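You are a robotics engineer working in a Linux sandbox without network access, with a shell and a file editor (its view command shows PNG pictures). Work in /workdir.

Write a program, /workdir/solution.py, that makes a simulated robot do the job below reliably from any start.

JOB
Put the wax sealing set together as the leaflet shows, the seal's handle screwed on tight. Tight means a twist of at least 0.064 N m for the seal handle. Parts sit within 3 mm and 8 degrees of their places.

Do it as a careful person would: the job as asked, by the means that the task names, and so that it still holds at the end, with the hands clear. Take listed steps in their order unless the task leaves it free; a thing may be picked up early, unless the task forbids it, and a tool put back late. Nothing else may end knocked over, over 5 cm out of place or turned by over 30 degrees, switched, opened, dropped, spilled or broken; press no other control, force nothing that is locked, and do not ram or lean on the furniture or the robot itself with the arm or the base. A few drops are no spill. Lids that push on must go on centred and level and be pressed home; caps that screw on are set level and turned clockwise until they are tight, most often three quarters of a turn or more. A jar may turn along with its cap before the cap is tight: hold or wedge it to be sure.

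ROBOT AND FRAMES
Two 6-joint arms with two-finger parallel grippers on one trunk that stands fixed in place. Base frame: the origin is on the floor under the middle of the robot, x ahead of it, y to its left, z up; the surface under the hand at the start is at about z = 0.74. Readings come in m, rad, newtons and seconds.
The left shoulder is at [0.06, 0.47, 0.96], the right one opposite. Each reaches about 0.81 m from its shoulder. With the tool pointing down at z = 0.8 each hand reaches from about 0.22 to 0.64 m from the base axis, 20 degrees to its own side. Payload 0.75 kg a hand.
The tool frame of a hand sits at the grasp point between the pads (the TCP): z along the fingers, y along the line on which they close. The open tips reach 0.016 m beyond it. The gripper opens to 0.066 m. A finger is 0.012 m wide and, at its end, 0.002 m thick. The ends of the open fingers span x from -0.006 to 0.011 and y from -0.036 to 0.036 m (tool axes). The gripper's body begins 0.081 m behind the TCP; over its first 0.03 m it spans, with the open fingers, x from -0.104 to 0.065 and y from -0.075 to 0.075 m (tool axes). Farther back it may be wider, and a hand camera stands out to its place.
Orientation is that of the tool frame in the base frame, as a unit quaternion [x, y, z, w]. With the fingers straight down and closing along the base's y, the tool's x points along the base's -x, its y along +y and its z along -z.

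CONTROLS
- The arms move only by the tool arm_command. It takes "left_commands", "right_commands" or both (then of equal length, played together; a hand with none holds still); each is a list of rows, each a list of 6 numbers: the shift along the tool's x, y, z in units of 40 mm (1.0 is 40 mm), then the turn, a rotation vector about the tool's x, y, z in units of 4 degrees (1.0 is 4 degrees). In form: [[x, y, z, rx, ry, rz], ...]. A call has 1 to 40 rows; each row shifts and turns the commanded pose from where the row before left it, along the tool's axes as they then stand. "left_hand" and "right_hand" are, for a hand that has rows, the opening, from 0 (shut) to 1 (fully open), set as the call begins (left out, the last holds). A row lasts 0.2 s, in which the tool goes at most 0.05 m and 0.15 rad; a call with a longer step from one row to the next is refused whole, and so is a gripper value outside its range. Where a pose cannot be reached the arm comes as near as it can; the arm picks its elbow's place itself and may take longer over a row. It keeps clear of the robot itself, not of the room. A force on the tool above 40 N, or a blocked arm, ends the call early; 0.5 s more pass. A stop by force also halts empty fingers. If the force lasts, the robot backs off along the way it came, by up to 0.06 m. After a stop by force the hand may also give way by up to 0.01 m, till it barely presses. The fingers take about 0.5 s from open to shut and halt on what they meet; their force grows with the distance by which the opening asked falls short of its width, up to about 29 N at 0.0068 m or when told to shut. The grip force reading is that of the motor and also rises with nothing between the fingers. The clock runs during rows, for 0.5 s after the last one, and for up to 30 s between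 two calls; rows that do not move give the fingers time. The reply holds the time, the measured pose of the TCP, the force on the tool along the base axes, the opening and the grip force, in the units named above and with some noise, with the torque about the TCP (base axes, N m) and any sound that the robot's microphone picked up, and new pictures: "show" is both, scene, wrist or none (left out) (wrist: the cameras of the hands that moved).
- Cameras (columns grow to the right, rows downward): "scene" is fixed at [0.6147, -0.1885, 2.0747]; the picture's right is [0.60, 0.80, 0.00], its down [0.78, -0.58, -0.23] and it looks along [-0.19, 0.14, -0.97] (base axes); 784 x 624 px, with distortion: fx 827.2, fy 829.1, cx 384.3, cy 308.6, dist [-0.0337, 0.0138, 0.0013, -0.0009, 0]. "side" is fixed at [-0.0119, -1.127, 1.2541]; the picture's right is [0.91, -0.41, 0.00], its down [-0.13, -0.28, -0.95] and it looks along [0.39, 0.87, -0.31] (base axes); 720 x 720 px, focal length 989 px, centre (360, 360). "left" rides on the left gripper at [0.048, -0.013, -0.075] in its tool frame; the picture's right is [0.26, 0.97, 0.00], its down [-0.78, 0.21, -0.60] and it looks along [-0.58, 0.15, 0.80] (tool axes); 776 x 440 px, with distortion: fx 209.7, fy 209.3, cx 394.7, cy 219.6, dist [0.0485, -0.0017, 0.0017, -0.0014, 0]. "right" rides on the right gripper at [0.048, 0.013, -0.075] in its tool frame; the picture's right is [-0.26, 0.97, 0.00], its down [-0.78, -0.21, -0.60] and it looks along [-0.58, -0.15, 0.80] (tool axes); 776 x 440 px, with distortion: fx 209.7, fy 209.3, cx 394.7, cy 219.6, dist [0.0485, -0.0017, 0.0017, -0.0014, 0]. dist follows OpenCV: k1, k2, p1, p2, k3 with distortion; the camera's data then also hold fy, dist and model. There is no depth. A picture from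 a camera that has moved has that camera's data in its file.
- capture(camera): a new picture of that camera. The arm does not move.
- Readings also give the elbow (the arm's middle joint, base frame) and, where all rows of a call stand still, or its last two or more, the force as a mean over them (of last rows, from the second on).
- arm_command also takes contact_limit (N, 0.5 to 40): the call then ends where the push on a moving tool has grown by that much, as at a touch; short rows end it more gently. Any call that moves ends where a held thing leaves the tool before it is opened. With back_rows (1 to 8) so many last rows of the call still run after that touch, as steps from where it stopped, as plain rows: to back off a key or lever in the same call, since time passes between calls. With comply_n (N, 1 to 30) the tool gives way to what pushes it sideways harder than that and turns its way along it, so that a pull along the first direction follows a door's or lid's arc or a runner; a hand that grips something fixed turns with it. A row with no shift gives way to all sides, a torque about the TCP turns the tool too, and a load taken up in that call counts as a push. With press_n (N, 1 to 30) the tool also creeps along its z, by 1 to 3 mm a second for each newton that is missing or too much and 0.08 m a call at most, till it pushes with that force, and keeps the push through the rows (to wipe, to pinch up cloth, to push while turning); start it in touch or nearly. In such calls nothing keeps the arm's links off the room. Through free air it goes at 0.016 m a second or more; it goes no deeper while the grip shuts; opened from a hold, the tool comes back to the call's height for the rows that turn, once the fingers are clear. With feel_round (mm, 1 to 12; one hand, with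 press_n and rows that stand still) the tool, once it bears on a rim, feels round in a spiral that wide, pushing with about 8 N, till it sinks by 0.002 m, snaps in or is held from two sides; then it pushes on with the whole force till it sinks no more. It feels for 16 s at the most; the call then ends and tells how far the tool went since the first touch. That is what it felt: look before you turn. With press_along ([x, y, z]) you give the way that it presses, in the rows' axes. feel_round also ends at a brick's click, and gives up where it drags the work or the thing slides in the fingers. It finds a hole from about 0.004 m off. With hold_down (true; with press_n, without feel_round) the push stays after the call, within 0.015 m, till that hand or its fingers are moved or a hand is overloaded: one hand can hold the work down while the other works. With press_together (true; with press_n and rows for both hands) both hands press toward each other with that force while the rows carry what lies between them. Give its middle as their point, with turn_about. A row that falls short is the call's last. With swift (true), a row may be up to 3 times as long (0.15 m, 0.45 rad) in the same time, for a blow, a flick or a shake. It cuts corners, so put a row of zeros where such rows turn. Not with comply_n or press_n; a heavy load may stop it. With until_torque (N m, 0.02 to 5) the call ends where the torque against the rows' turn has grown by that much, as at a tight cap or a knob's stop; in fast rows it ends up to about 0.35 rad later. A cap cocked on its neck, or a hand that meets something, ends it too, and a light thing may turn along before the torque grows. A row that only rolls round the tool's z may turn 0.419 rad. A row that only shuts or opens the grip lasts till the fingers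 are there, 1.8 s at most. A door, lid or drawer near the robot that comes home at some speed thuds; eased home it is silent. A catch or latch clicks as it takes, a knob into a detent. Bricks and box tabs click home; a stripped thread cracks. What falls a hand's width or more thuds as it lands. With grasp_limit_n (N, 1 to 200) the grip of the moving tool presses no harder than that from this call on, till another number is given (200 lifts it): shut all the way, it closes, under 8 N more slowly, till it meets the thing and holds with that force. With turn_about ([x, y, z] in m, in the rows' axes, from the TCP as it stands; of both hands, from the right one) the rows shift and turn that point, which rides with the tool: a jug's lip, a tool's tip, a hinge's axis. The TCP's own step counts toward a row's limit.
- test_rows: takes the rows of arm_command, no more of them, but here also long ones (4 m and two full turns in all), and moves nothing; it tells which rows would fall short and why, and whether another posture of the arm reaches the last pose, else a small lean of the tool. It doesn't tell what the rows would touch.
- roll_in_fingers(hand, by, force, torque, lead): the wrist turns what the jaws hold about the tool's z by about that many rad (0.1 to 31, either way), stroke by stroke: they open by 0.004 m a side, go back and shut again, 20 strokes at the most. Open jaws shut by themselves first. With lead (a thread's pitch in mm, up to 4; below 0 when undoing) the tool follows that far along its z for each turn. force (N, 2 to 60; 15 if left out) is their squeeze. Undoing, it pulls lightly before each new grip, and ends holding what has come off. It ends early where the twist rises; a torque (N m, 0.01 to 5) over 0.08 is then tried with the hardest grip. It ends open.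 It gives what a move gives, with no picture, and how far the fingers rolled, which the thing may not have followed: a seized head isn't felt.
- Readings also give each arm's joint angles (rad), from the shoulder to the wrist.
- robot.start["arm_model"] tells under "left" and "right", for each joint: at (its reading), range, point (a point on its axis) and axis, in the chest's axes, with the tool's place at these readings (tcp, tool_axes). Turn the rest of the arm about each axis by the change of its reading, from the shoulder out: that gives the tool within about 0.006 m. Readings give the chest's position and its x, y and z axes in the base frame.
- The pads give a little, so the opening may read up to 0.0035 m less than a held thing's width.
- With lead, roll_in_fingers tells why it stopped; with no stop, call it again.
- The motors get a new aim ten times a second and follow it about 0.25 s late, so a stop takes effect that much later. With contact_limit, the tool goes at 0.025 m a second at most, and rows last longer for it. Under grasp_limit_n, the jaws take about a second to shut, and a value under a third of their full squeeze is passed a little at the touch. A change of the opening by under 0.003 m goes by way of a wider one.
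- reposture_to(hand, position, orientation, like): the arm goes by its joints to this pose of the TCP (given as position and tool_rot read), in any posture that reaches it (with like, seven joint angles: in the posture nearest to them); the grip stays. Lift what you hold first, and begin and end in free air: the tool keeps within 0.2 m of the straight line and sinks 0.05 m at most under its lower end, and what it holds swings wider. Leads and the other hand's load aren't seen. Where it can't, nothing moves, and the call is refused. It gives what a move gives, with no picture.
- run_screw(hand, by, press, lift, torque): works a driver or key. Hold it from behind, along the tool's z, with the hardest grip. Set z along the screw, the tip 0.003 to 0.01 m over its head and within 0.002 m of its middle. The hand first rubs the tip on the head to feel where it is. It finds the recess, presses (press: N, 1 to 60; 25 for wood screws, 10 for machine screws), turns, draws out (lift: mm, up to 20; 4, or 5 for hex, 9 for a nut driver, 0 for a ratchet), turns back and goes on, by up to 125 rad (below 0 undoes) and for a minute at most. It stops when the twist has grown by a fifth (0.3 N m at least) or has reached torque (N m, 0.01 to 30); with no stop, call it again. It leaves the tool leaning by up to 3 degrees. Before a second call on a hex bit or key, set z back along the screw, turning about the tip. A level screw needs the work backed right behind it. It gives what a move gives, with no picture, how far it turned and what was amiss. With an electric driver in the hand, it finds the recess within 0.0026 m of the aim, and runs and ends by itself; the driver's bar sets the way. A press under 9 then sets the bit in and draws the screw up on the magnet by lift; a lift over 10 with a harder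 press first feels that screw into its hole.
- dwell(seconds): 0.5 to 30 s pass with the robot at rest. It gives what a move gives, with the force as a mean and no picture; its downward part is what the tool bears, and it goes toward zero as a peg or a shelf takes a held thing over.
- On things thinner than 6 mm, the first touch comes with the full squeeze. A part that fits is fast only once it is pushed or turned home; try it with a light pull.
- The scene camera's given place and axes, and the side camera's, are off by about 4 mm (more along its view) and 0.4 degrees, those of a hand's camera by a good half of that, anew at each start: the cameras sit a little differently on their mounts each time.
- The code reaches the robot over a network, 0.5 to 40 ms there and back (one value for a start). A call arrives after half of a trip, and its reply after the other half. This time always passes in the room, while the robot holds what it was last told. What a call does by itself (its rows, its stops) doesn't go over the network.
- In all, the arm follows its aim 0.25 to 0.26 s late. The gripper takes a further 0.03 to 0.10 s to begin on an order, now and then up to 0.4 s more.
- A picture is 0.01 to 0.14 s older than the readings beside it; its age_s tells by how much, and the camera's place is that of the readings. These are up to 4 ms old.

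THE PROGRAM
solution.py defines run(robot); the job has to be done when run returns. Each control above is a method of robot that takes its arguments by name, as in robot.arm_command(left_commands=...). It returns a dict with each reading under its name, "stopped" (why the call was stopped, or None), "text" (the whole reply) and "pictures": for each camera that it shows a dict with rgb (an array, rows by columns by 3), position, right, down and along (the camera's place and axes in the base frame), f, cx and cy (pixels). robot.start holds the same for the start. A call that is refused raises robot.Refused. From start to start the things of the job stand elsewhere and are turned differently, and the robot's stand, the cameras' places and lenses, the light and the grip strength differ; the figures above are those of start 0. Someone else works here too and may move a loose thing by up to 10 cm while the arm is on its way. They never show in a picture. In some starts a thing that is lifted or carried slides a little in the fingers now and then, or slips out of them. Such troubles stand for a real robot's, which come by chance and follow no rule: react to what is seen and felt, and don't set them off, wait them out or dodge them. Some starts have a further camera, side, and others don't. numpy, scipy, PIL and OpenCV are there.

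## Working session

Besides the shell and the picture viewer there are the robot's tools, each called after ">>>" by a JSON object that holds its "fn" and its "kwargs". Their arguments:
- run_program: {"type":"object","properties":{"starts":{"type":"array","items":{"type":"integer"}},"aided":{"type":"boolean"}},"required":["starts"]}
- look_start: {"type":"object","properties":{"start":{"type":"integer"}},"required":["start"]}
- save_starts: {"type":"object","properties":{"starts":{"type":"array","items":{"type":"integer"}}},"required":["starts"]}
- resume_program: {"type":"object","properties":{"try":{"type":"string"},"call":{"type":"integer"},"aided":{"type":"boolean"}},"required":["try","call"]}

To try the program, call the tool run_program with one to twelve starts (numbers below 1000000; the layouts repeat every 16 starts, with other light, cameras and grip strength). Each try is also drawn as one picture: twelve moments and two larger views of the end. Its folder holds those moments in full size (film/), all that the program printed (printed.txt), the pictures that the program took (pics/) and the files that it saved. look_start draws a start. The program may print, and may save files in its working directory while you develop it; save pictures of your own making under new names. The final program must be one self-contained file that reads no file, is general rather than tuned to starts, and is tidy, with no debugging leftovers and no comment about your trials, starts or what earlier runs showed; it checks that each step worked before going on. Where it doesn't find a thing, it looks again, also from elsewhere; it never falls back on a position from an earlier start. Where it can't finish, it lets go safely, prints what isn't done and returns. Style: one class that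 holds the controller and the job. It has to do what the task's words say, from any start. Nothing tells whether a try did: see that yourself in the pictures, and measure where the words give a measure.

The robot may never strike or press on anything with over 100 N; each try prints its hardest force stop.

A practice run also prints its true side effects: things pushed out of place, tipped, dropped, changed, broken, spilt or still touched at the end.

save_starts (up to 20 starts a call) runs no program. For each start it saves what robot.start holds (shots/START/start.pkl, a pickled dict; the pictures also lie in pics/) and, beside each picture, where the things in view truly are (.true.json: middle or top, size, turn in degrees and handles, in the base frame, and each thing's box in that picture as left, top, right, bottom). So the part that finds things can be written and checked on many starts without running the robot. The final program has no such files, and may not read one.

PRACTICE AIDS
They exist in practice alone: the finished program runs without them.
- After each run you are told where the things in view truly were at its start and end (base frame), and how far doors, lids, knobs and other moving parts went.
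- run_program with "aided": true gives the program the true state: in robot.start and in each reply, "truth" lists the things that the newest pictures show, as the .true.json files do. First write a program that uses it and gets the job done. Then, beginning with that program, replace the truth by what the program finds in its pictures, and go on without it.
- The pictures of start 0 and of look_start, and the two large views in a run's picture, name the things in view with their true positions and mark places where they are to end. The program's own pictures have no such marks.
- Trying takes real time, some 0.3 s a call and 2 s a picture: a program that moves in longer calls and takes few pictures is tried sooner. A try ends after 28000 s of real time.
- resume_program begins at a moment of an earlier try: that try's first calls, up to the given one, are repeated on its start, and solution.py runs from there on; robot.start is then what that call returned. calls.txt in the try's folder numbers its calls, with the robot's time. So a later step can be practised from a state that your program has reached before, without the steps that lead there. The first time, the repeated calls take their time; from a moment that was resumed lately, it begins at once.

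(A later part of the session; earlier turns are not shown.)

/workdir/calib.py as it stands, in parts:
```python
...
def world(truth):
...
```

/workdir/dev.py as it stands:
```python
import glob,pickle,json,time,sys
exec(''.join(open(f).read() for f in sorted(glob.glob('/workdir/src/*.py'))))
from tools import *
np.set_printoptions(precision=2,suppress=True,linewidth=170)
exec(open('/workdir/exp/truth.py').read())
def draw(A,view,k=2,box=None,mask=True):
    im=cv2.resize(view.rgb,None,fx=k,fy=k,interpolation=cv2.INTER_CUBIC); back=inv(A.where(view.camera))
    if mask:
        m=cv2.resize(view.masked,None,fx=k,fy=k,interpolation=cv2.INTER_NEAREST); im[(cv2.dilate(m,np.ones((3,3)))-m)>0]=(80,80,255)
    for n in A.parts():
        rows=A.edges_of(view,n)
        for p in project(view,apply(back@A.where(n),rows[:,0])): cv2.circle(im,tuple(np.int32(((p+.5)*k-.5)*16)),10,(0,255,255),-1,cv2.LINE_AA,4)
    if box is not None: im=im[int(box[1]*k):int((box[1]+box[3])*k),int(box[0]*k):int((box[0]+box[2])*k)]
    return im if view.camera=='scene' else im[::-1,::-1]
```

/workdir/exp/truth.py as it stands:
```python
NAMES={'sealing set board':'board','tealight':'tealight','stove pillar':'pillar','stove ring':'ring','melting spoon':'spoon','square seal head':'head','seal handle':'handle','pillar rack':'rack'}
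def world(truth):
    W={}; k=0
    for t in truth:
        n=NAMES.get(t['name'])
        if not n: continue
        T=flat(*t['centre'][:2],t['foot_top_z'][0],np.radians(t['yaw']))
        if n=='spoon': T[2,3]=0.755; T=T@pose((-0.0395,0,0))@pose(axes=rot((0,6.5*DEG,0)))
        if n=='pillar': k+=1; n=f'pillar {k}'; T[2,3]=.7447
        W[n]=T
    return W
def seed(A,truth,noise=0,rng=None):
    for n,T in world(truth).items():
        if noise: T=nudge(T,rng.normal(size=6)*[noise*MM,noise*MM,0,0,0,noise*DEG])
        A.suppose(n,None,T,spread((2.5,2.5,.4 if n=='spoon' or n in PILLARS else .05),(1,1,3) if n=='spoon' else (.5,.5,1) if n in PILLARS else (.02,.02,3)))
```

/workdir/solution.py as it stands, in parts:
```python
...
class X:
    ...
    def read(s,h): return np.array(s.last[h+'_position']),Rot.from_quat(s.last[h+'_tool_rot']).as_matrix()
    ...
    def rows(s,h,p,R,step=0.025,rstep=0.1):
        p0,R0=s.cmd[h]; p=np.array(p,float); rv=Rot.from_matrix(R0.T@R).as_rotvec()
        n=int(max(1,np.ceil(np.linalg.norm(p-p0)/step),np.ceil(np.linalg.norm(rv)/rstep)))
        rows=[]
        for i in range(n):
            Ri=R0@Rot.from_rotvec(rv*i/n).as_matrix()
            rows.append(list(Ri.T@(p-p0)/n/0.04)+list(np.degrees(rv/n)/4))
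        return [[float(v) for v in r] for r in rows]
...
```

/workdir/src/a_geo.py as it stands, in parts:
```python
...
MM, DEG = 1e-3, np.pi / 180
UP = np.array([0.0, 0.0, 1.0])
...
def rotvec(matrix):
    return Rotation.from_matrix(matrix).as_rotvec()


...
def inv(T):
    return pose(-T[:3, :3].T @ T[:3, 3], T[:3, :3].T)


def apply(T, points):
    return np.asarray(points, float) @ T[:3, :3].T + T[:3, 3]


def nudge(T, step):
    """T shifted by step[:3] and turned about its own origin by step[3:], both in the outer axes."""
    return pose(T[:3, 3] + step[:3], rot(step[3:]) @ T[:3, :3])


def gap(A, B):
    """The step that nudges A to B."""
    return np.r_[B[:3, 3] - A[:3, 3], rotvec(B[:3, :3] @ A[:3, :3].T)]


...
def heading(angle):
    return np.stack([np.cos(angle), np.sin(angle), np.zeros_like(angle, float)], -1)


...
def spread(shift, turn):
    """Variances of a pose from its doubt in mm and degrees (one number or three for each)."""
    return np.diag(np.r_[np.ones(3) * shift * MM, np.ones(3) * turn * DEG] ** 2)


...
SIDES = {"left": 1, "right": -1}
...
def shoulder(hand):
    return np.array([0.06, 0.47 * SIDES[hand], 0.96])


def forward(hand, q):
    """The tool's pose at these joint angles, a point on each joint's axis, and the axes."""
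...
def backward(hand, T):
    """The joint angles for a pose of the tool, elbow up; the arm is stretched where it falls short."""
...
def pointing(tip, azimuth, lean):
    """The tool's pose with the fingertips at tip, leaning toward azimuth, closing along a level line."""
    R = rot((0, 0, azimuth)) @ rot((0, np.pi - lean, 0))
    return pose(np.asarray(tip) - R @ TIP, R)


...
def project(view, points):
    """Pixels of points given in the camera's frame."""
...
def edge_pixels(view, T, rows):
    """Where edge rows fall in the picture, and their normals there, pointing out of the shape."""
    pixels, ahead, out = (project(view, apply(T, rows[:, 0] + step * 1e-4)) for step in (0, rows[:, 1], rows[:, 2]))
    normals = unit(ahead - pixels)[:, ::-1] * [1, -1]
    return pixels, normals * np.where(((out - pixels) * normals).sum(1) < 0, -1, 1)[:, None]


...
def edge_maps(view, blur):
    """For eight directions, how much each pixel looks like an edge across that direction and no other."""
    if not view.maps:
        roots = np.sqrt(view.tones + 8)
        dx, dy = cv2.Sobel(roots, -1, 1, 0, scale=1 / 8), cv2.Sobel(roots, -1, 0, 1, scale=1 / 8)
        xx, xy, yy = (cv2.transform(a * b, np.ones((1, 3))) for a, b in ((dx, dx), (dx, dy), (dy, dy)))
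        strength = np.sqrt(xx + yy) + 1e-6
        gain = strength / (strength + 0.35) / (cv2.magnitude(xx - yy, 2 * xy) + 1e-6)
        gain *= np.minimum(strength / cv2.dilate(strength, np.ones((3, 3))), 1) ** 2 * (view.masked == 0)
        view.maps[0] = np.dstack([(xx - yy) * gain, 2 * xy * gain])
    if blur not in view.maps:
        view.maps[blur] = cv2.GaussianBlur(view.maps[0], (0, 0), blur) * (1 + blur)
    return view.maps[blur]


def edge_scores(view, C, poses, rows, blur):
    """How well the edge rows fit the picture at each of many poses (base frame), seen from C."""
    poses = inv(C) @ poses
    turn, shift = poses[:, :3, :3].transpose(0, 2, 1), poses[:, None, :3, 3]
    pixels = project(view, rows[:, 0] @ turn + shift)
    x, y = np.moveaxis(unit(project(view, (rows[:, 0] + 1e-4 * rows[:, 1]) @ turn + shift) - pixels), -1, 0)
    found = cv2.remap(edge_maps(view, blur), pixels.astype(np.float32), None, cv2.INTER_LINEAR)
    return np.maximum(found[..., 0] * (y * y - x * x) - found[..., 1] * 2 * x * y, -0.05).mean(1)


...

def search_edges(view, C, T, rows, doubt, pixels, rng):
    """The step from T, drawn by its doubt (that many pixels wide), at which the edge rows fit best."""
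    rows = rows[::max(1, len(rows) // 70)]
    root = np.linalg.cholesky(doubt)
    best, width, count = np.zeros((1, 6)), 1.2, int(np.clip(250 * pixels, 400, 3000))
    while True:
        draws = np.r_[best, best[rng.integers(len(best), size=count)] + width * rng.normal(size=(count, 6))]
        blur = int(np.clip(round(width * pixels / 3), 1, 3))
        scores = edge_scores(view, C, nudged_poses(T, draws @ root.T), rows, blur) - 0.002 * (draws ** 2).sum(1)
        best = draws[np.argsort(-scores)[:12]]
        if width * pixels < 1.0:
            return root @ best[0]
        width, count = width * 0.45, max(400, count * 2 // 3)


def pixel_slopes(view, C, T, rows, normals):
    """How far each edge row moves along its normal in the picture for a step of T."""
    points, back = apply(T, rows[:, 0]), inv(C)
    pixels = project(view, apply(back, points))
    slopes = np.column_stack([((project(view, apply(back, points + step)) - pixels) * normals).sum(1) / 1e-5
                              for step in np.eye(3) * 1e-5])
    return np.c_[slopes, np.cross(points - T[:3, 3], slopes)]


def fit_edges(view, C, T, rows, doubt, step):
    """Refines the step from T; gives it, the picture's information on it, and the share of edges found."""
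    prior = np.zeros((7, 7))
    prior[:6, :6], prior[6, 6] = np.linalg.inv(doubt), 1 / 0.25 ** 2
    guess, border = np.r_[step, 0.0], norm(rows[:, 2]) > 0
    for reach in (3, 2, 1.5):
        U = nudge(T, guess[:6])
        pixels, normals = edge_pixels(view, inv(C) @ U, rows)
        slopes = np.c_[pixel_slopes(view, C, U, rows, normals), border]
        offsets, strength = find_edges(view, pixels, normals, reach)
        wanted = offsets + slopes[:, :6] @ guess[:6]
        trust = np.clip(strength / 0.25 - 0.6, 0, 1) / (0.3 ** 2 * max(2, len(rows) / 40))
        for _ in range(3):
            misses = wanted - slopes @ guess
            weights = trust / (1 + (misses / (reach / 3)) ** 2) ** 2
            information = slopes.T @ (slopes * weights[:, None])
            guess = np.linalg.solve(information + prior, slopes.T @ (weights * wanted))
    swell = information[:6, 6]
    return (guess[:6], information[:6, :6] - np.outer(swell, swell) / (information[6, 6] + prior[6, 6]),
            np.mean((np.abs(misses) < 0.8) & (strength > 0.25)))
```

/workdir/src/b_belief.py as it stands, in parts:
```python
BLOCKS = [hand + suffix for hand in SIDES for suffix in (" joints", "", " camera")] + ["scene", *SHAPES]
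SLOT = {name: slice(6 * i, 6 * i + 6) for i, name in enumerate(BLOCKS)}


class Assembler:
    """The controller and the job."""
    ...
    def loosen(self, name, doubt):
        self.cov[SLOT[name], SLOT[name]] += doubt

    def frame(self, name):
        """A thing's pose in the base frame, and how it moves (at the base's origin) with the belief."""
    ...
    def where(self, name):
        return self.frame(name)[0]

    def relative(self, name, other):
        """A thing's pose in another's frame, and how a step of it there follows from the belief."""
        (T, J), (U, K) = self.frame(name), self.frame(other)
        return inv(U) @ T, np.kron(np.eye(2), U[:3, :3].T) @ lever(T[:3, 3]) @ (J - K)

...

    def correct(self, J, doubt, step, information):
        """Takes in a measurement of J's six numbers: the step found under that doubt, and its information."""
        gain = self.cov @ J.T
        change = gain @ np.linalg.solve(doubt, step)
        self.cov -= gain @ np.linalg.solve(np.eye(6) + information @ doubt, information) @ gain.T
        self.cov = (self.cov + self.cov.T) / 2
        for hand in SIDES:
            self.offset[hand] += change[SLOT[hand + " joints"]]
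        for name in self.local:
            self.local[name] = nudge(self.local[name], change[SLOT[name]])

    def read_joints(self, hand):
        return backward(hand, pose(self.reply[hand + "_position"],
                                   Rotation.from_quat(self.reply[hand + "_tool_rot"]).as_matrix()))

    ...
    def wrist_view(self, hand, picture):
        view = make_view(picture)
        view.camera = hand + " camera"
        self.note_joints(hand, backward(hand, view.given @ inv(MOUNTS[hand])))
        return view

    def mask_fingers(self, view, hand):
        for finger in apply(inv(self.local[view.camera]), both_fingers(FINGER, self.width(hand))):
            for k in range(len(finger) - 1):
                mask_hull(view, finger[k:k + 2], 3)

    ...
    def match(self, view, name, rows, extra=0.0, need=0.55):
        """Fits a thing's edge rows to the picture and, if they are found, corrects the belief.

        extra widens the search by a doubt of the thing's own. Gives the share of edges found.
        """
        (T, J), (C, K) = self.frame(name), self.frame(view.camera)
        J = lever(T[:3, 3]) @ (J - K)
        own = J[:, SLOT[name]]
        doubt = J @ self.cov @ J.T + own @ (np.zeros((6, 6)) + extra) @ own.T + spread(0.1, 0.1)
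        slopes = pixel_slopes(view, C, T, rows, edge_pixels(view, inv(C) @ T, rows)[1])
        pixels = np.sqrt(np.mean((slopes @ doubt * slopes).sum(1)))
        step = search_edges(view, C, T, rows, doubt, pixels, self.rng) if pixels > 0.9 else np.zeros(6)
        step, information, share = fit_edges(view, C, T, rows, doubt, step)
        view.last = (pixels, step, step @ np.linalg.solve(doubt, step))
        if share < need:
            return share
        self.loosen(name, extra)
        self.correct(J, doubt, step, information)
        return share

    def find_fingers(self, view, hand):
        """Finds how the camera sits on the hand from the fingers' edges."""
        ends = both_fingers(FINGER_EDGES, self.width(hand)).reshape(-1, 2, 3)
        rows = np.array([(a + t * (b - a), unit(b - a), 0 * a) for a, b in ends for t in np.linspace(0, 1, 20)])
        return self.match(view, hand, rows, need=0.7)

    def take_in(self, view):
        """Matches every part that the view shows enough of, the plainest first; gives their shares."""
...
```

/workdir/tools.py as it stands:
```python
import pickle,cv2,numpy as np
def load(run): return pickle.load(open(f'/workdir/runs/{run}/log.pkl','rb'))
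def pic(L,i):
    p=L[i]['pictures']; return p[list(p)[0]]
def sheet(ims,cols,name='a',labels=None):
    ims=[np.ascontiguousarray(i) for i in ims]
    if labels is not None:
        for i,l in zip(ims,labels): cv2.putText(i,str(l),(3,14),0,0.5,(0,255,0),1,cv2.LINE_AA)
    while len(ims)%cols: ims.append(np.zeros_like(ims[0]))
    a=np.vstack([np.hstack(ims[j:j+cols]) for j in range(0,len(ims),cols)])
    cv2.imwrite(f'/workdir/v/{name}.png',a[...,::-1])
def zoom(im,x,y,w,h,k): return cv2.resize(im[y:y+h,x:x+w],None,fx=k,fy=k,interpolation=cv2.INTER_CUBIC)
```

View /workdir/v/a.png

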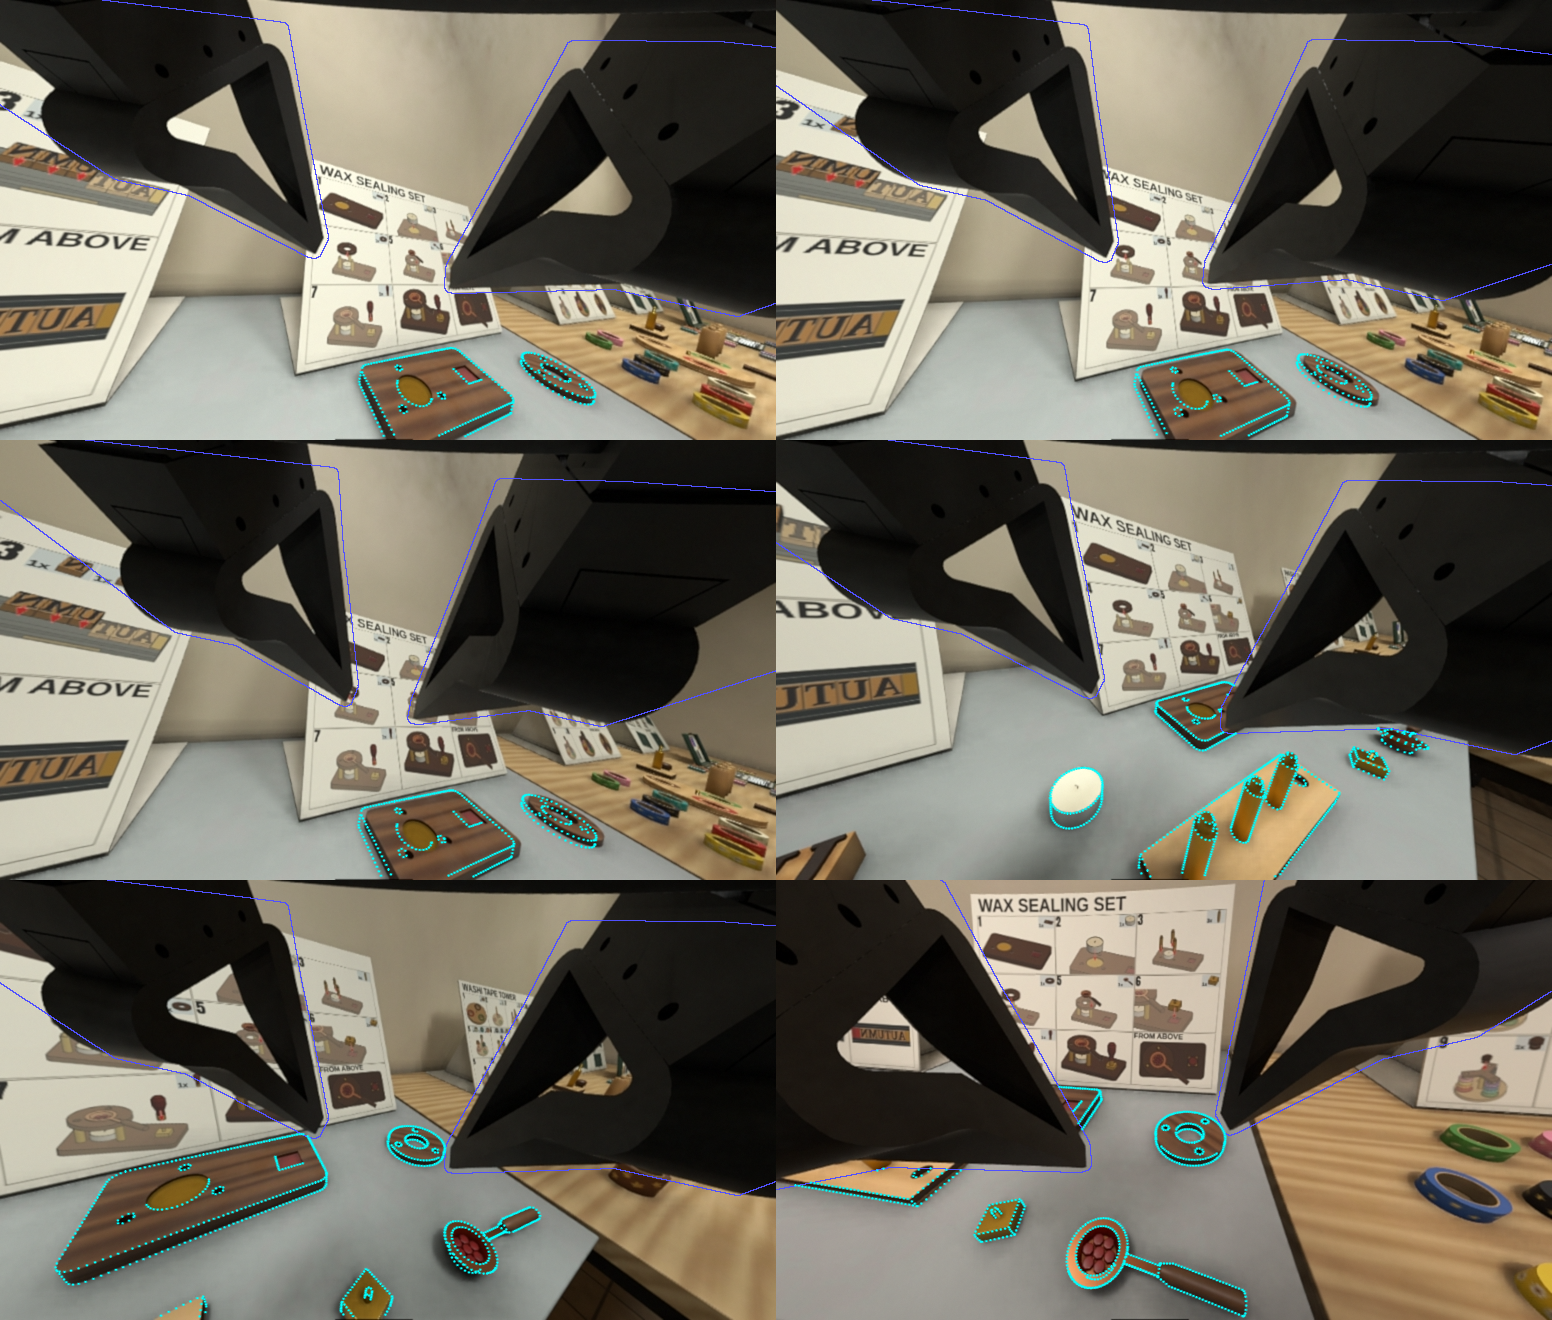

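```bash
cd /workdir; python - <<'E'
import re
s=open('src/a_geo.py').read()
s=s.replace('''def edge_scores(view, C, poses, rows, blur):
    """How well the edge rows fit the picture at each of many poses (base frame), seen from C."""
    poses = inv(C) @ poses
''','''def edge_scores(view, poses, rows, blur):
    """How well the edge rows fit the picture at each of many poses (camera frame)."""
''')
s=s.replace('search_edges(view, C, T,','search_edges(view, T,').replace('edge_scores(view, C, ','edge_scores(view, ')
s=s.replace('''def pixel_slopes(view, C, T, rows, normals):''','def pixel_slopes(view, T, rows, normals):')
s=s.replace('''    points, back = apply(T, rows[:, 0]), inv(C)
    pixels = project(view, apply(back, points))
    slopes = np.column_stack([((project(view, apply(back, points + step)) - pixels) * normals).sum(1) / 1e-5
''','''    points = apply(T, rows[:, 0])
    slopes = np.column_stack([((project(view, points + step) - project(view, points)) * normals).sum(1) / 1e-5
''')
s=s.replace('def fit_edges(view, C, T,','def fit_edges(view, T,').replace('edge_pixels(view, inv(C) @ U, rows)','edge_pixels(view, U, rows)').replace('pixel_slopes(view, C, U,','pixel_slopes(view, U,')
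s=s.replace('"""For eight directions, how much each pixel looks like an edge across that direction and no other."""','"""How much each pixel looks like an edge, as a vector at twice the angle of the edge\'s normal."""')
open('src/a_geo.py','w').write(s)
s=open('src/b_belief.py').read()
a=s.index('    def correct('); b=s.index('    def read_joints')
s=s[:a]+'''    def correct(self, name, other, found, information):
        """Takes in that a thing is at the pose found in another's frame, with that information."""
        total = np.zeros(len(self.cov))
        for _ in range(3):
            T, J = self.relative(name, other)
            gain = self.cov @ J.T
            doubt = J @ gain + FIT_DOUBT
            change = gain @ np.linalg.solve(doubt, gap(T, found) + J @ total) - total
            total += change
            for hand in SIDES:
                self.offset[hand] += change[SLOT[hand + " joints"]]
            for thing in self.local:
                self.local[thing] = nudge(self.local[thing], change[SLOT[thing]])
        self.cov -= gain @ np.linalg.solve(np.eye(6) + information @ doubt, information) @ gain.T
        self.cov = (self.cov + self.cov.T) / 2

'''+s[b:]
a=s.index('        (T, J), (C, K) = self.frame(name), self.frame(view.camera)'); b=s.index('    def find_fingers')
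s=s[:a]+'''        T, J = self.relative(name, view.camera)
        own = J[:, SLOT[name]]
        doubt = J @ self.cov @ J.T + own @ (np.zeros((6, 6)) + extra) @ own.T + FIT_DOUBT
        slopes = pixel_slopes(view, T, rows, edge_pixels(view, T, rows)[1])
        pixels = np.sqrt(np.mean((slopes @ doubt * slopes).sum(1)))
        step = search_edges(view, T, rows, doubt, pixels, self.rng) if pixels > 0.9 else np.zeros(6)
        step, information, share = fit_edges(view, T, rows, doubt, step)
        view.last = (pixels, step, step @ np.linalg.solve(doubt, step))
        if share >= need:
            self.loosen(name, extra)
            self.correct(name, view.camera, nudge(T, step), information)
        return share

'''+s[b:]
s=s.replace('''enumerate(BLOCKS)}
''','''enumerate(BLOCKS)}
FIT_DOUBT = spread(0.1, 0.1)
''')
open('src/b_belief.py','w').write(s)
E
export OMP_NUM_THREADS=1 OPENBLAS_NUM_THREADS=1; python t1.py 004_start7 004_start10 003_start0 | cut -c1-170
cat > exp/e3.py <<'E'

import pickle
def rows_to(hand,q0,qs):
    T=forward(hand,q0)[0]; rows=[]
    for q in qs:
        U=forward(hand,q)[0]; D=inv(T)@U; rows.append([float(v) for v in np.r_[D[:3,3]/.04,rotvec(D[:3,:3])/(4*DEG)]]); T=U
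    return rows
Assembler.setup=lambda s:None
def run(robot):
    A=Assembler(robot); log=[]; aim=dict(A.aim); rng=np.random.default_rng(0)
    def go(Q,tag,still=0,n=None):
        n=n or int(max(1,max(np.ceil(np.abs(Q[h]-aim[h]).max()/.05) for h in Q)))
        A.reply=robot.arm_command(**{h+'_commands':rows_to(h,aim[h],np.linspace(aim[h],Q[h],n+1)[1:])+[[0.]*6]*still for h in Q})
        for h in Q:
            aim[h]=Q[h].copy(); log.append((tag,h,aim[h],A.read_joints(h),{k:v for k,v in A.reply.items() if k.startswith(h) or k in('time','stopped')}))
    for D,lean,az in((.68,30,40),(.55,0,25),(.45,25,35)):
        base={h:backward(h,pointing(shoulder(h)*[1,1,0]+D*heading(-s*np.radians(az))+.88*UP,-s*np.radians(az),lean*DEG)) for h,s in SIDES.items()}
        go(base,'big',2); go(base,'wait',5)
        amp=np.array([.008,.034,.018,.018,.014,.014])
        for u in np.r_[np.arange(1,8),np.arange(6,-8,-1),np.arange(-6,8)]/7: go({h:base[h]+amp*u for h in base},f'ramp{D}')
        for k in range(14): go({h:base[h]+amp*1.3*rng.uniform(-1,1,6) for h in base},f'rnd{D}',0,1)
    T=pointing(shoulder('left')*[1,1,0]+.59*heading(-.6)+.88*UP,-.6,0)
    go({'left':backward('left',T)},'big')
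    for d in (.003,.006,.009,.012,.015):
        print(d,robot.test_rows(left_commands=[[-d/.04,0,0,0,0,0]])['text'][:200])
    print(A.reply['left_position'],A.reply['left_tool_rot'],A.reply['left_contact_force'])
    pickle.dump(log,open('log.pkl','wb'))
E
cat src/*.py exp/e3.py > solution.py
```

```text
left fingers 0.9875 [-0.48  0.89 -3.55 -2.39 -0.24 -0.01]
4 left bo234:0.91/29.1/2 ri93:0.97/2.2/3
5 left bo203:0.33/0.4/2 ri95:0.34/0.3/1
6 left bo201:0.29/0.5/2 ri96:0.34/0.5/1
17 left bo164:0.90/1.8/22 ra126:0.81/0.8/6 te94:0.34/0.5/1 pi81:0.74/0.5/20 sp66:0.71/2.6/11 pi68:0.69/0.6/6 pi56:0.91/0.4/9 he53:0.85/2.7/2
34 left bo296:0.83/2.7/1 sp184:0.82/0.8/1 ri149:0.99/0.2/1 he63:0.83/0.4/2
right fingers 1.0 [-2.6  -0.36  3.81 -1.89 -1.98  3.05]
68 right sp263:0.90/2.4/0 ri198:0.98/0.3/2 ra90:0.93/0.6/1 he72:0.85/0.2/10 bo69:0.93/0.2/2
t/pic 0.35607290267944336
board 64 share [0.29 0.82 0.97] chi [ 1.51  5.38 21.62] err [ 0.73 -5.44  0.17  0.02 -0.01 -0.37]
ring 42 share [0.34 0.36 0.98] chi [1.09 3.54 8.22] err [-1.51 -4.56 -0.13 -0.    0.01 -0.18]
rack 43 share [0.68 0.85 0.93] chi [ 2.17  6.49 15.05] err [ 1.94 -3.37 -0.03  0.01 -0.02 -0.92]
handle 24 share [0.83 0.86 0.92] chi [0.51 2.5  4.7 ] err [ 4.02 -3.92  0.    0.    0.01 -0.86]
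pillar 3 34 share [0.73 0.82 0.91] chi [0.8  4.31 9.48] err [ 1.67 -3.73  0.07 -0.11  0.11  0.39]
pillar 2 33 share [0.62 0.76 0.87] chi [ 0.52  2.8  19.75] err [ 2.03 -3.69  0.07  0.04  0.11  1.43]
pillar 1 31 share [0.67 0.76 0.88] chi [ 0.39  7.66 44.18] err [ 2.41 -3.71 -0.06 -0.17  0.05 -0.45]
tealight 35 share [0.34 0.81 0.89] chi [0.39 2.37 9.67] err [ 3.3  -4.74 -0.08 -0.01  0.01  1.22]
spoon 21 share [0.59 0.71 0.84] chi [ 0.85  5.27 11.42] err [-1.17 -4.27  0.19  0.09  1.54 -0.17]
head 24 share [0.5  0.77 0.85] chi [ 1.56  6.16 10.29] err [-0.56 -3.78  0.06 -0.    0.   -1.51]
left fingers 1.0 [ 0.06 -1.94 -2.82 -0.13 -0.43 -2.41]
4 left bo198:0.99/28.4/2 ri118:0.97/2.2/4 te64:0.83/4.2/2
5 left bo223:0.99/0.5/3 ri119:0.98/0.3/4 te64:0.89/0.4/4
6 left bo220:0.99/0.4/4 ri119:0.98/0.2/1 te64:0.81/0.3/2
17 left ra157:0.99/3.3/18 bo140:1.00/0.3/9 pi83:0.98/0.4/6 pi81:0.99/0.5/2 te65:0.89/0.3/1 pi47:0.87/0.3/1 ha28:1.00/2.8/0
34 left bo313:0.97/2.6/1 sp183:0.87/0.5/1 ri133:1.00/0.2/1 ha116:0.86/0.4/1 ra38:0.95/0.3/1
right fingers 0.9875 [-1.97  3.53  2.29  0.8   2.12 -4.46]
68 right sp260:0.92/1.8/0 ri195:0.99/0.3/0 ra103:0.89/0.5/1 ha80:0.94/0.3/0 pi36:0.92/0.4/0
t/pic 0.2907358855009079
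board 63 share [0.87 0.96 0.99] chi [ 0.92  4.39 35.2 ] err [-4.12  0.93  0.2  -0.01 -0.03 -0.05]
ring 52 share [0.93 0.97 0.99] chi [0.75 2.6  4.75] err [-3.99  1.15 -0.08 -0.01 -0.   -0.06]
tealight 50 share [0.71 0.81 0.91] chi [ 1.06  2.7  15.77] err [-3.55  0.92 -0.09 -0.01  0.03  0.79]
rack 42 share [0.82 0.89 0.95] chi [ 0.93  2.1  17.92] err [-3.71  1.4   0.03  0.   -0.01 -0.39]
pillar 2 26 share [0.81 0.87 0.94] chi [ 0.31  4.29 10.62] err [-3.52  1.42 -0.1  -0.08 -0.07  1.48]
head 14 share [0.75 0.75 0.87] chi [0.59 1.54 3.32] err [-3.65  0.72  0.01  0.   -0.    0.4 ]
pillar 1 28 share [0.85 0.85 0.94] chi [ 0.46  1.96 15.87] err [-4.24  1.41 -0.17 -0.1  -0.05 -0.44]
pillar 3 26 share [0.81 0.87 0.94] chi [0.25 1.16 4.98] err [-3.85  1.45 -0.12 -0.06 -0.06  0.33]
handle 29 share [0.75 0.84 0.94] chi [0.73 2.52 3.37] err [-3.88  0.95 -0.08 -0.01 -0.   -0.51]
spoon 24 share [0.75 0.81 0.87] chi [0.78 2.54 6.03] err [-3.49  0.8   0.18  0.25  1.21  0.11]
left fingers 0.9875 [ 2.93  0.84 -1.25  0.13  0.22 -2.15]
4 left bo248:0.98/15.9/1 ra136:0.96/4.0/1 pi55:0.87/3.6/1 pi52:0.94/2.7/1 ha46:0.98/2.3/0 pi55:0.93/2.4/3 ri36:0.97/1.5/2
6 left bo324:0.99/1.2/1 ra168:0.98/0.6/2 pi83:0.98/0.4/2 pi81:0.98/0.4/2 pi80:0.95/0.3/1 ha59:1.00/0.3/1 te30:0.90/2.9/0 ri26:1.00/0.3/1
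7 left bo311:0.98/1.2/1 ra184:0.93/0.8/7 pi155:0.74/0.7/5 sp120:0.81/3.8/4 pi82:0.96/0.4/3 te66:0.89/0.5/5 ha54:0.96/0.2/0 pi26:1.00/0.3/0
right fingers 1.0 [ 3.73  1.93  0.27 -0.4   4.02  1.31]
t/pic 0.35958466746590356
board 18 share [0.89 0.95 0.98] chi [1.16 2.47 2.81] err [ 1.05 -0.99  0.06  0.   -0.01 -0.28]
rack 16 share [0.8  0.88 0.96] chi [1.71 4.41 6.57] err [ 1.43 -0.96  0.01 -0.   -0.    0.52]
pillar 1 3 share [0.74 0.77 0.87] chi [1.95 4.36 4.96] err [-0.04 -0.83  0.07  0.11  0.14 -0.45]
pillar 2 3 share [0.94 0.95 0.96] chi [2.44 3.06 3.21] err [ 0.12 -1.03  0.33  0.06  0.14  1.51]
handle 10 share [0.89 0.92 0.98] chi [0.5  1.79 4.51] err [ 0.73 -1.2  -0.03 -0.01 -0.   -0.77]
pillar 3 7 share [0.89 0.91 0.95] chi [1.22 4.77 6.32] err [ 0.72 -1.37  0.03  0.06  0.    0.31]
ring 10 share [0.93 0.97 1.  ] chi [0.91 2.33 6.93] err [ 0.97 -0.67 -0.02 -0.    0.   -0.01]
tealight 7 share [0.82 0.83 0.85] chi [1.26 3.53 5.12] err [ 0.78 -0.71 -0.02 -0.    0.01  0.68]
spoon 6 share [0.8  0.8  0.89] chi [2.1  3.58 3.92] err [ 1.23 -1.99  0.2  -0.26  1.18  0.54]
head 8 share [0.84 0.87 0.91] chi [0.36 1.41 2.52] err [ 1.33 -1.31 -0.01 -0.   -0.   -0.39]
```

>>> {"fn": "run_program", "kwargs": {"starts": [1,2]}}

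```text
start 1: the program crashed; ended at 34 s after 38 calls; force stops 0; side effects: none; picture: runs/005_start1/film.png
truly, at the start (base frame, m): sealing set board middle [0.516, -0.025, 0.747], turned -90.0 degrees; tealight middle [0.474, 0.135, 0.747], turned -58.0 degrees; stove pillar middle [0.384, 0.191, 0.773], turned -81.0 degrees; stove pillar middle [0.391, 0.146, 0.773], turned -81.0 degrees; stove pillar middle [0.398, 0.1, 0.773], turned -81.0 degrees; stove ring middle [0.525, -0.198, 0.745], turned -72.0 degrees; melting spoon middle [0.358, -0.158, 0.748], turned -80.0 degrees; square seal head middle [0.429, -0.224, 0.75], turned 173.0 degrees; seal handle middle [0.33, -0.021, 0.773], turned 37.0 degrees; pillar rack middle [0.394, 0.123, 0.746], turned -81.0 degrees; daisy washi roll middle [0.379, -0.454, 0.747], turned -90.0 degrees; maple washi roll middle [0.306, -0.454, 0.755], turned -90.0 degrees; letter-m type block middle [0.426, 0.33, 0.752], turned -87.0 degrees; starry washi roll middle [0.452, -0.454, 0.747], turned -90.0 degrees; sealing set leaflet middle [0.695, -0.025, 0.873], turned -90.0 degrees; letter-u type block middle [0.511, 0.335, 0.752], turned -94.0 degrees
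truly, at the end (base frame, m): sealing set board middle [0.516, -0.025, 0.747], turned -90.0 degrees; tealight middle [0.474, 0.135, 0.747], turned -58.0 degrees; stove pillar middle [0.384, 0.191, 0.773], turned -81.0 degrees; stove pillar middle [0.391, 0.146, 0.773], turned -81.0 degrees; stove pillar middle [0.398, 0.1, 0.773], turned -81.0 degrees; stove ring middle [0.525, -0.198, 0.745], turned -72.0 degrees; melting spoon middle [0.358, -0.158, 0.748], turned -80.0 degrees; square seal head middle [0.429, -0.224, 0.75], turned 173.0 degrees; seal handle middle [0.33, -0.021, 0.773], turned 37.0 degrees; sealing set leaflet middle [0.695, -0.025, 0.873], turned -90.0 degrees; pillar rack middle [0.394, 0.123, 0.746], turned -81.0 degrees; letter-u type block middle [0.511, 0.335, 0.752], turned -94.0 degrees; letter-m type block middle [0.426, 0.33, 0.752], turned -87.0 degrees; letter-t type block middle [0.411, 0.41, 0.752], turned -85.0 degrees
Traceback (most recent call last):
  File "solution.py", line 614, in run
    for k in range(14): go({h:base[h]+amp*1.3*rng.uniform(-1,1,6) for h in base},f'rnd{D}',0,1)
                        ~~^^^^^^^^^^^^^^^^^^^^^^^^^^^^^^^^^^^^^^^^^^^^^^^^^^^^^^^^^^^^^^^^^^^^^
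  File "solution.py", line 606, in go
    A.reply=robot.arm_command(**{h+'_commands':rows_to(h,aim[h],np.linspace(aim[h],Q[h],n+1)[1:])+[[0.]*6]*still for h in Q})
            ~~~~~~~~~~~~~~~~~^^^^^^^^^^^^^^^^^^^^^^^^^^^^^^^^^^^^^^^^^^^^^^^^^^^^^^^^^^^^^^^^^^^^^^^^^^^^^^^^^^^^^^^^^^^^^^^^
Refused: row 1 steps farther than a row can; nothing moved

start 2: the program crashed; ended at 34 s after 38 calls; force stops 0; side effects: none; picture: runs/005_start2/film.png
truly, at the start (base frame, m): sealing set board middle [0.509, -0.031, 0.747], turned -87.0 degrees; tealight middle [0.523, 0.11, 0.747], turned 34.0 degrees; stove pillar middle [0.341, 0.156, 0.773], turned -90.0 degrees; stove pillar middle [0.342, 0.11, 0.773], turned -90.0 degrees; stove pillar middle [0.342, 0.064, 0.773], turned -90.0 degrees; stove ring middle [0.524, -0.198, 0.745], turned -144.0 degrees; melting spoon middle [0.382, -0.176, 0.748], turned -110.0 degrees; square seal head middle [0.384, -0.067, 0.75], turned -164.0 degrees; seal handle middle [0.483, 0.187, 0.773], turned 101.0 degrees; letter-m type block middle [0.426, 0.33, 0.752], turned -87.0 degrees; letter-u type block middle [0.511, 0.335, 0.752], turned -94.0 degrees; letter-t type block middle [0.411, 0.41, 0.752], turned -85.0 degrees; pillar rack middle [0.342, 0.087, 0.746], turned -90.0 degrees; letter-w type block middle [0.376, 0.483, 0.752], turned -86.0 degrees; type holder middle [0.516, 0.505, 0.753], turned -90.0 degrees; letter-v type block middle [0.431, 0.545, 0.752], turned -95.0 degrees
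truly, at the end (base frame, m): sealing set board middle [0.509, -0.031, 0.747], turned -87.0 degrees; tealight middle [0.523, 0.11, 0.747], turned 34.0 degrees; stove pillar middle [0.341, 0.156, 0.773], turned -90.0 degrees; stove pillar middle [0.342, 0.11, 0.773], turned -90.0 degrees; stove pillar middle [0.342, 0.064, 0.773], turned -90.0 degrees; stove ring middle [0.524, -0.198, 0.745], turned -144.0 degrees; melting spoon middle [0.382, -0.176, 0.748], turned -110.0 degrees; square seal head middle [0.384, -0.067, 0.75], turned -164.0 degrees; seal handle middle [0.483, 0.187, 0.773], turned 101.0 degrees; sealing set leaflet middle [0.695, -0.025, 0.873], turned -90.0 degrees; pillar rack middle [0.342, 0.087, 0.746], turned -90.0 degrees; letter-u type block middle [0.511, 0.335, 0.752], turned -94.0 degrees; letter-m type block middle [0.426, 0.33, 0.752], turned -87.0 degrees; letter-t type block middle [0.411, 0.41, 0.752], turned -85.0 degrees; starry washi roll middle [0.452, -0.454, 0.747], turned -90.0 degrees
Traceback (most recent call last):
  File "solution.py", line 614, in run
    for k in range(14): go({h:base[h]+amp*1.3*rng.uniform(-1,1,6) for h in base},f'rnd{D}',0,1)
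                        ~~^^^^^^^^^^^^^^^^^^^^^^^^^^^^^^^^^^^^^^^^^^^^^^^^^^^^^^^^^^^^^^^^^^^^^
  File "solution.py", line 606, in go
    A.reply=robot.arm_command(**{h+'_commands':rows_to(h,aim[h],np.linspace(aim[h],Q[h],n+1)[1:])+[[0.]*6]*still for h in Q})
            ~~~~~~~~~~~~~~~~~^^^^^^^^^^^^^^^^^^^^^^^^^^^^^^^^^^^^^^^^^^^^^^^^^^^^^^^^^^^^^^^^^^^^^^^^^^^^^^^^^^^^^^^^^^^^^^^^
Refused: row 1 steps farther than a row can; nothing moved
```

```bash
cd /workdir; export OMP_NUM_THREADS=1 OPENBLAS_NUM_THREADS=1; cat > t2.py <<'E'
from dev import *
np.set_printoptions(precision=2)
for run in ['004_start7','004_start0','004_start10']:
  L=load(run); W=world(L[0]['truth']); Assembler.setup=lambda s:None
  for h in SIDES:
    idx=[i for i,d in enumerate(L) if h in d['pictures'] and i>0][:5]; prev=None
    A=Assembler(SimpleNamespace(start=L[0])); seed(A,L[0]['truth'])
    for i in idx:
        d=L[i]; A.reply=d; v=A.wrist_view(h,d['pictures'][h]); A.mask_fingers(v,h); A.loosen(h+' joints',np.eye(6)*.02**2); A.take_in(v); C=A.where(v.camera)
        if prev: print(run,h,i,d['tag'],d['time'],'age',d['pictures'][h].get('age_s'),'dq',(A.joints[h]-prev[1])*1e3,'true dq',(backward(h,C@inv(A.local[h+' camera']))-backward(h,prev[0]@inv(A.local[h+' camera'])))*1e3)
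        else: print(run,h,i,d['time'],d['pictures'][h].get('age_s'),A.joints[h])
        prev=C,A.joints[h]
E
python t2.py; cat exp/e2.py; cat runs/004_start7/calls.txt | head -8
sed -i 's/n=n or int(max(1,max(np.ceil(np.abs(Q\[h\]-aim\[h\]).max()\/.05) for h in Q)))/n=int(max(1,max(np.ceil(np.abs(Q[h]-aim[h]).max()\/.04) for h in Q)))/' exp/e3.py; sed -i 's/        A.reply=robot.arm_command(\*\*{h+._commands.:rows_to(h,aim\[h\],np.linspace(aim\[h\],Q\[h\],n+1)\[1:\])/        n=min(n,36); A.reply=robot.arm_command(**{h+"_commands":rows_to(h,aim[h],np.linspace(aim[h],Q[h],n+1)[1:])/' exp/e3.py;  cat src/*.py exp/e3.py > solution.py
```

```text
004_start7 left 4 11.6 0.025 [ 0.65  0.13  2.17  3.    0.02 -3.  ]
004_start7 left 5 fing 13.6 age 0.013 dq [  0.15   0.08  -3.81 -10.92  -1.11  10.94] true dq [ -9.88   5.73  -7.95 -16.9    0.97  -0.71]
004_start7 left 6 fing 15.6 age 0.021 dq [  0.09   0.34  -1.16  17.8   -0.04 -17.93] true dq [ -0.27   0.59   1.25  28.63   4.14 -29.21]
004_start7 left 7 fing 17.5 age 0.043 dq [-0.58  2.74 -1.15 -3.62  1.87  4.42] true dq [-0.91  2.43 -0.52  8.03  2.33 -7.74]
004_start7 left 8 fing 19.4 age 0.03 dq [-0.12 -0.06 -0.3   4.91 -0.2  -4.85] true dq [  0.34   0.26  -0.04  17.29   0.52 -17.39]
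004_start7 right 41 96.6 0.026 [ 0.65  0.13  2.16 -3.1   0.02  3.1 ]
004_start7 right 42 fing 98.5 age 0.024 dq [   -0.19     1.25    -0.03  6217.64    11.34 -6214.08] true dq [  0.25   0.92  -2.76 -47.1    7.03  50.92]
004_start7 right 43 fing 100.5 age 0.021 dq [ 0.7  -0.04  0.07 -2.37  2.66 -4.56] true dq [  0.27   0.38  -1.03 -32.51   1.46  25.64]
004_start7 right 44 fing 102.4 age 0.033 dq [ -0.58   1.14  -0.01 -25.94   2.84  30.78] true dq [    0.06     0.61    -0.08   -27.85     2.12 -6249.89]
004_start7 right 45 fing 104.1 age 0.044 dq [  0.45   0.25  -2.44 -29.74  -5.22  32.56] true dq [  0.18   0.35  -1.4  -46.13  -4.54  48.46]
004_start0 left 4 11.1 0.054 [ 0.65  0.13  2.17 -3.06  0.02  3.06]
004_start0 left 5 fing 13.1 age 0.037 dq [ 0.76  0.7  -0.72 -6.73  9.98  9.07] true dq [ 0.62  1.78 -0.55  1.3  11.86  0.07]
004_start0 left 6 fing 15.1 age 0.04 dq [-0.03  2.32 -0.76  7.6   2.65 -6.16] true dq [  0.53   2.53  -0.24  16.89   3.97 -15.41]
004_start0 left 7 fing 17.0 age 0.023 dq [  0.45   0.79  -1.46  23.67  -6.56 -21.88] true dq [  0.46  -0.9   -0.65  25.03  -7.96 -23.16]
004_start0 left 8 fing 19.0 age 0.026 dq [  1.11   0.02  -1.78  10.67  -0.92 -15.07] true dq [ 1.08 -0.09 -0.58  3.18  0.54 -7.91]
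004_start0 right 41 97.5 0.025 [ 0.65  0.13  2.16  2.95  0.02 -2.96]
004_start0 right 42 fing 99.5 age 0.051 dq [  0.75   0.57  -1.86  13.91  -0.18 -14.75] true dq [ -0.27   1.61  -1.91  60.81   1.37 -68.76]
004_start0 right 43 fing 101.4 age 0.044 dq [ -0.35   0.52  -2.    26.43   0.55 -28.13] true dq [  0.58   0.31  -1.39  48.72   0.2  -50.04]
004_start0 right 44 fing 103.4 age 0.037 dq [ 0.57  0.5  -0.82  8.26  0.24 -4.26] true dq [  0.59   0.58  -0.69  14.62   0.69 -10.56]
004_start0 right 45 fing 105.3 age 0.04 dq [ -0.52   1.    -0.75  26.63   2.78 -27.93] true dq [   0.51    0.28   -0.92   36.94    1.66 6245.91]
004_start10 left 4 11.0 0.101 [ 0.65  0.13  2.16  3.11  0.03 -3.1 ]
004_start10 left 5 fing 13.0 age 0.122 dq [ -0.06   0.21  -1.75 -26.17  -0.23  24.78] true dq [-0.04  0.92 -4.23 -5.06  3.56  8.3 ]
004_start10 left 6 fing 14.9 age 0.121 dq [ 1.47  1.36 -1.71  1.34  1.41 -7.26] true dq [  0.47   0.5   -0.94 -13.53  -1.55   6.37]
004_start10 left 7 fing 16.9 age 0.109 dq [-0.23 -0.27 -0.55 -9.14 -0.41 15.4 ] true dq [  0.42   0.26  -0.18 -18.24  -0.44  24.75]
004_start10 left 8 fing 18.8 age 0.098 dq [ 0.06  0.16 -0.32  9.46 -2.46 -6.35] true dq [  0.35   1.24  -1.34  16.34   1.99 -13.35]
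004_start10 right 41 96.8 0.102 [ 0.65  0.13  2.16  2.95  0.02 -2.95]
004_start10 right 42 fing 98.8 age 0.111 dq [  0.78   0.87  -1.45  44.2    6.19 -43.06] true dq [   0.11    0.26   -1.6  -281.07   -4.84  284.4 ]
004_start10 right 43 fing 100.8 age 0.109 dq [  0.28   0.29  -0.52  14.05   1.12 -15.04] true dq [   0.29    0.43   -1.03 -198.47   -0.52  197.21]
004_start10 right 44 fing 102.7 age 0.121 dq [-0.19  1.25 -1.39  6.79 -0.95 -2.04] true dq [   0.14    1.58   -1.22  194.76    0.17 -190.05]
004_start10 right 45 fing 104.7 age 0.129 dq [  0.74  -0.01  -0.04 -20.85   2.67  11.63] true dq [   1.02    1.23   -1.86 -736.03   -0.31  727.54]
def run(robot):
    x=X(robot); T={t['name']:np.array(t['centre']) for t in robot.start['truth']}
    rng=np.random.default_rng(1)
    def az(h,p): return np.degrees(np.arctan2(p[1]-(.47 if h=='left' else -.47),p[0]-.06))
    try:
        x.go('right',[0.26,-0.45,1.02],RR(10,0)); x.go('left',[0.26,0.45,1.02],RR(-10,0)); x.cap('scene')
        for h,sg in(('left',1),('right',-1)):
            p=np.array([0.44,0.18*sg,0.92]); 
            for w in(1,0.75,0.5,0.25,0.1,0,1):
                x.go(h,p,RR(az(h,p),50),hand=w,show='wrist',still=5,tag='fing')
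            for w in(1,0.5,0):
                x.go(h,p+[0,0,.05],RR(0,0),hand=w,show='wrist',still=5,tag='fing2')
            x.cap('side')
            x.go(h,p+[-.03,0,.05],RR(-90*sg,0),hand=1);x.cap('side')
            n=0
            while n<22:
                p=np.array([rng.uniform(.33,.53),sg*rng.uniform(-.08,.22),rng.uniform(.865,.93)])
                a=az(h,p); lean=rng.uniform(0,35); d=rng.uniform(-70,70)*(1 if lean<15 else .5)
                R=RR(a+d,lean); w=p-.2*R[:,2]
                if np.linalg.norm(w-[.06,.47*sg,.96])>.59: continue
                if (p+R@[-.11,0,-.1])[0]>.62: continue
                x.go(h,p,R,show='wrist',tag='rnd'); n+=1
            x.go(h,[0.35,0.2*sg,1.0],RR(-30*sg,10));x.go(h,[0.26,0.45*sg,1.02],RR(-10*sg,0))
    finally:
        x.save()
1 4.2 s arm_command
2 7.3 s arm_command
3 7.3 s capture
4 11.6 s arm_command
5 13.6 s arm_command
6 15.6 s arm_command
7 17.5 s arm_command
8 19.4 s arm_command
```

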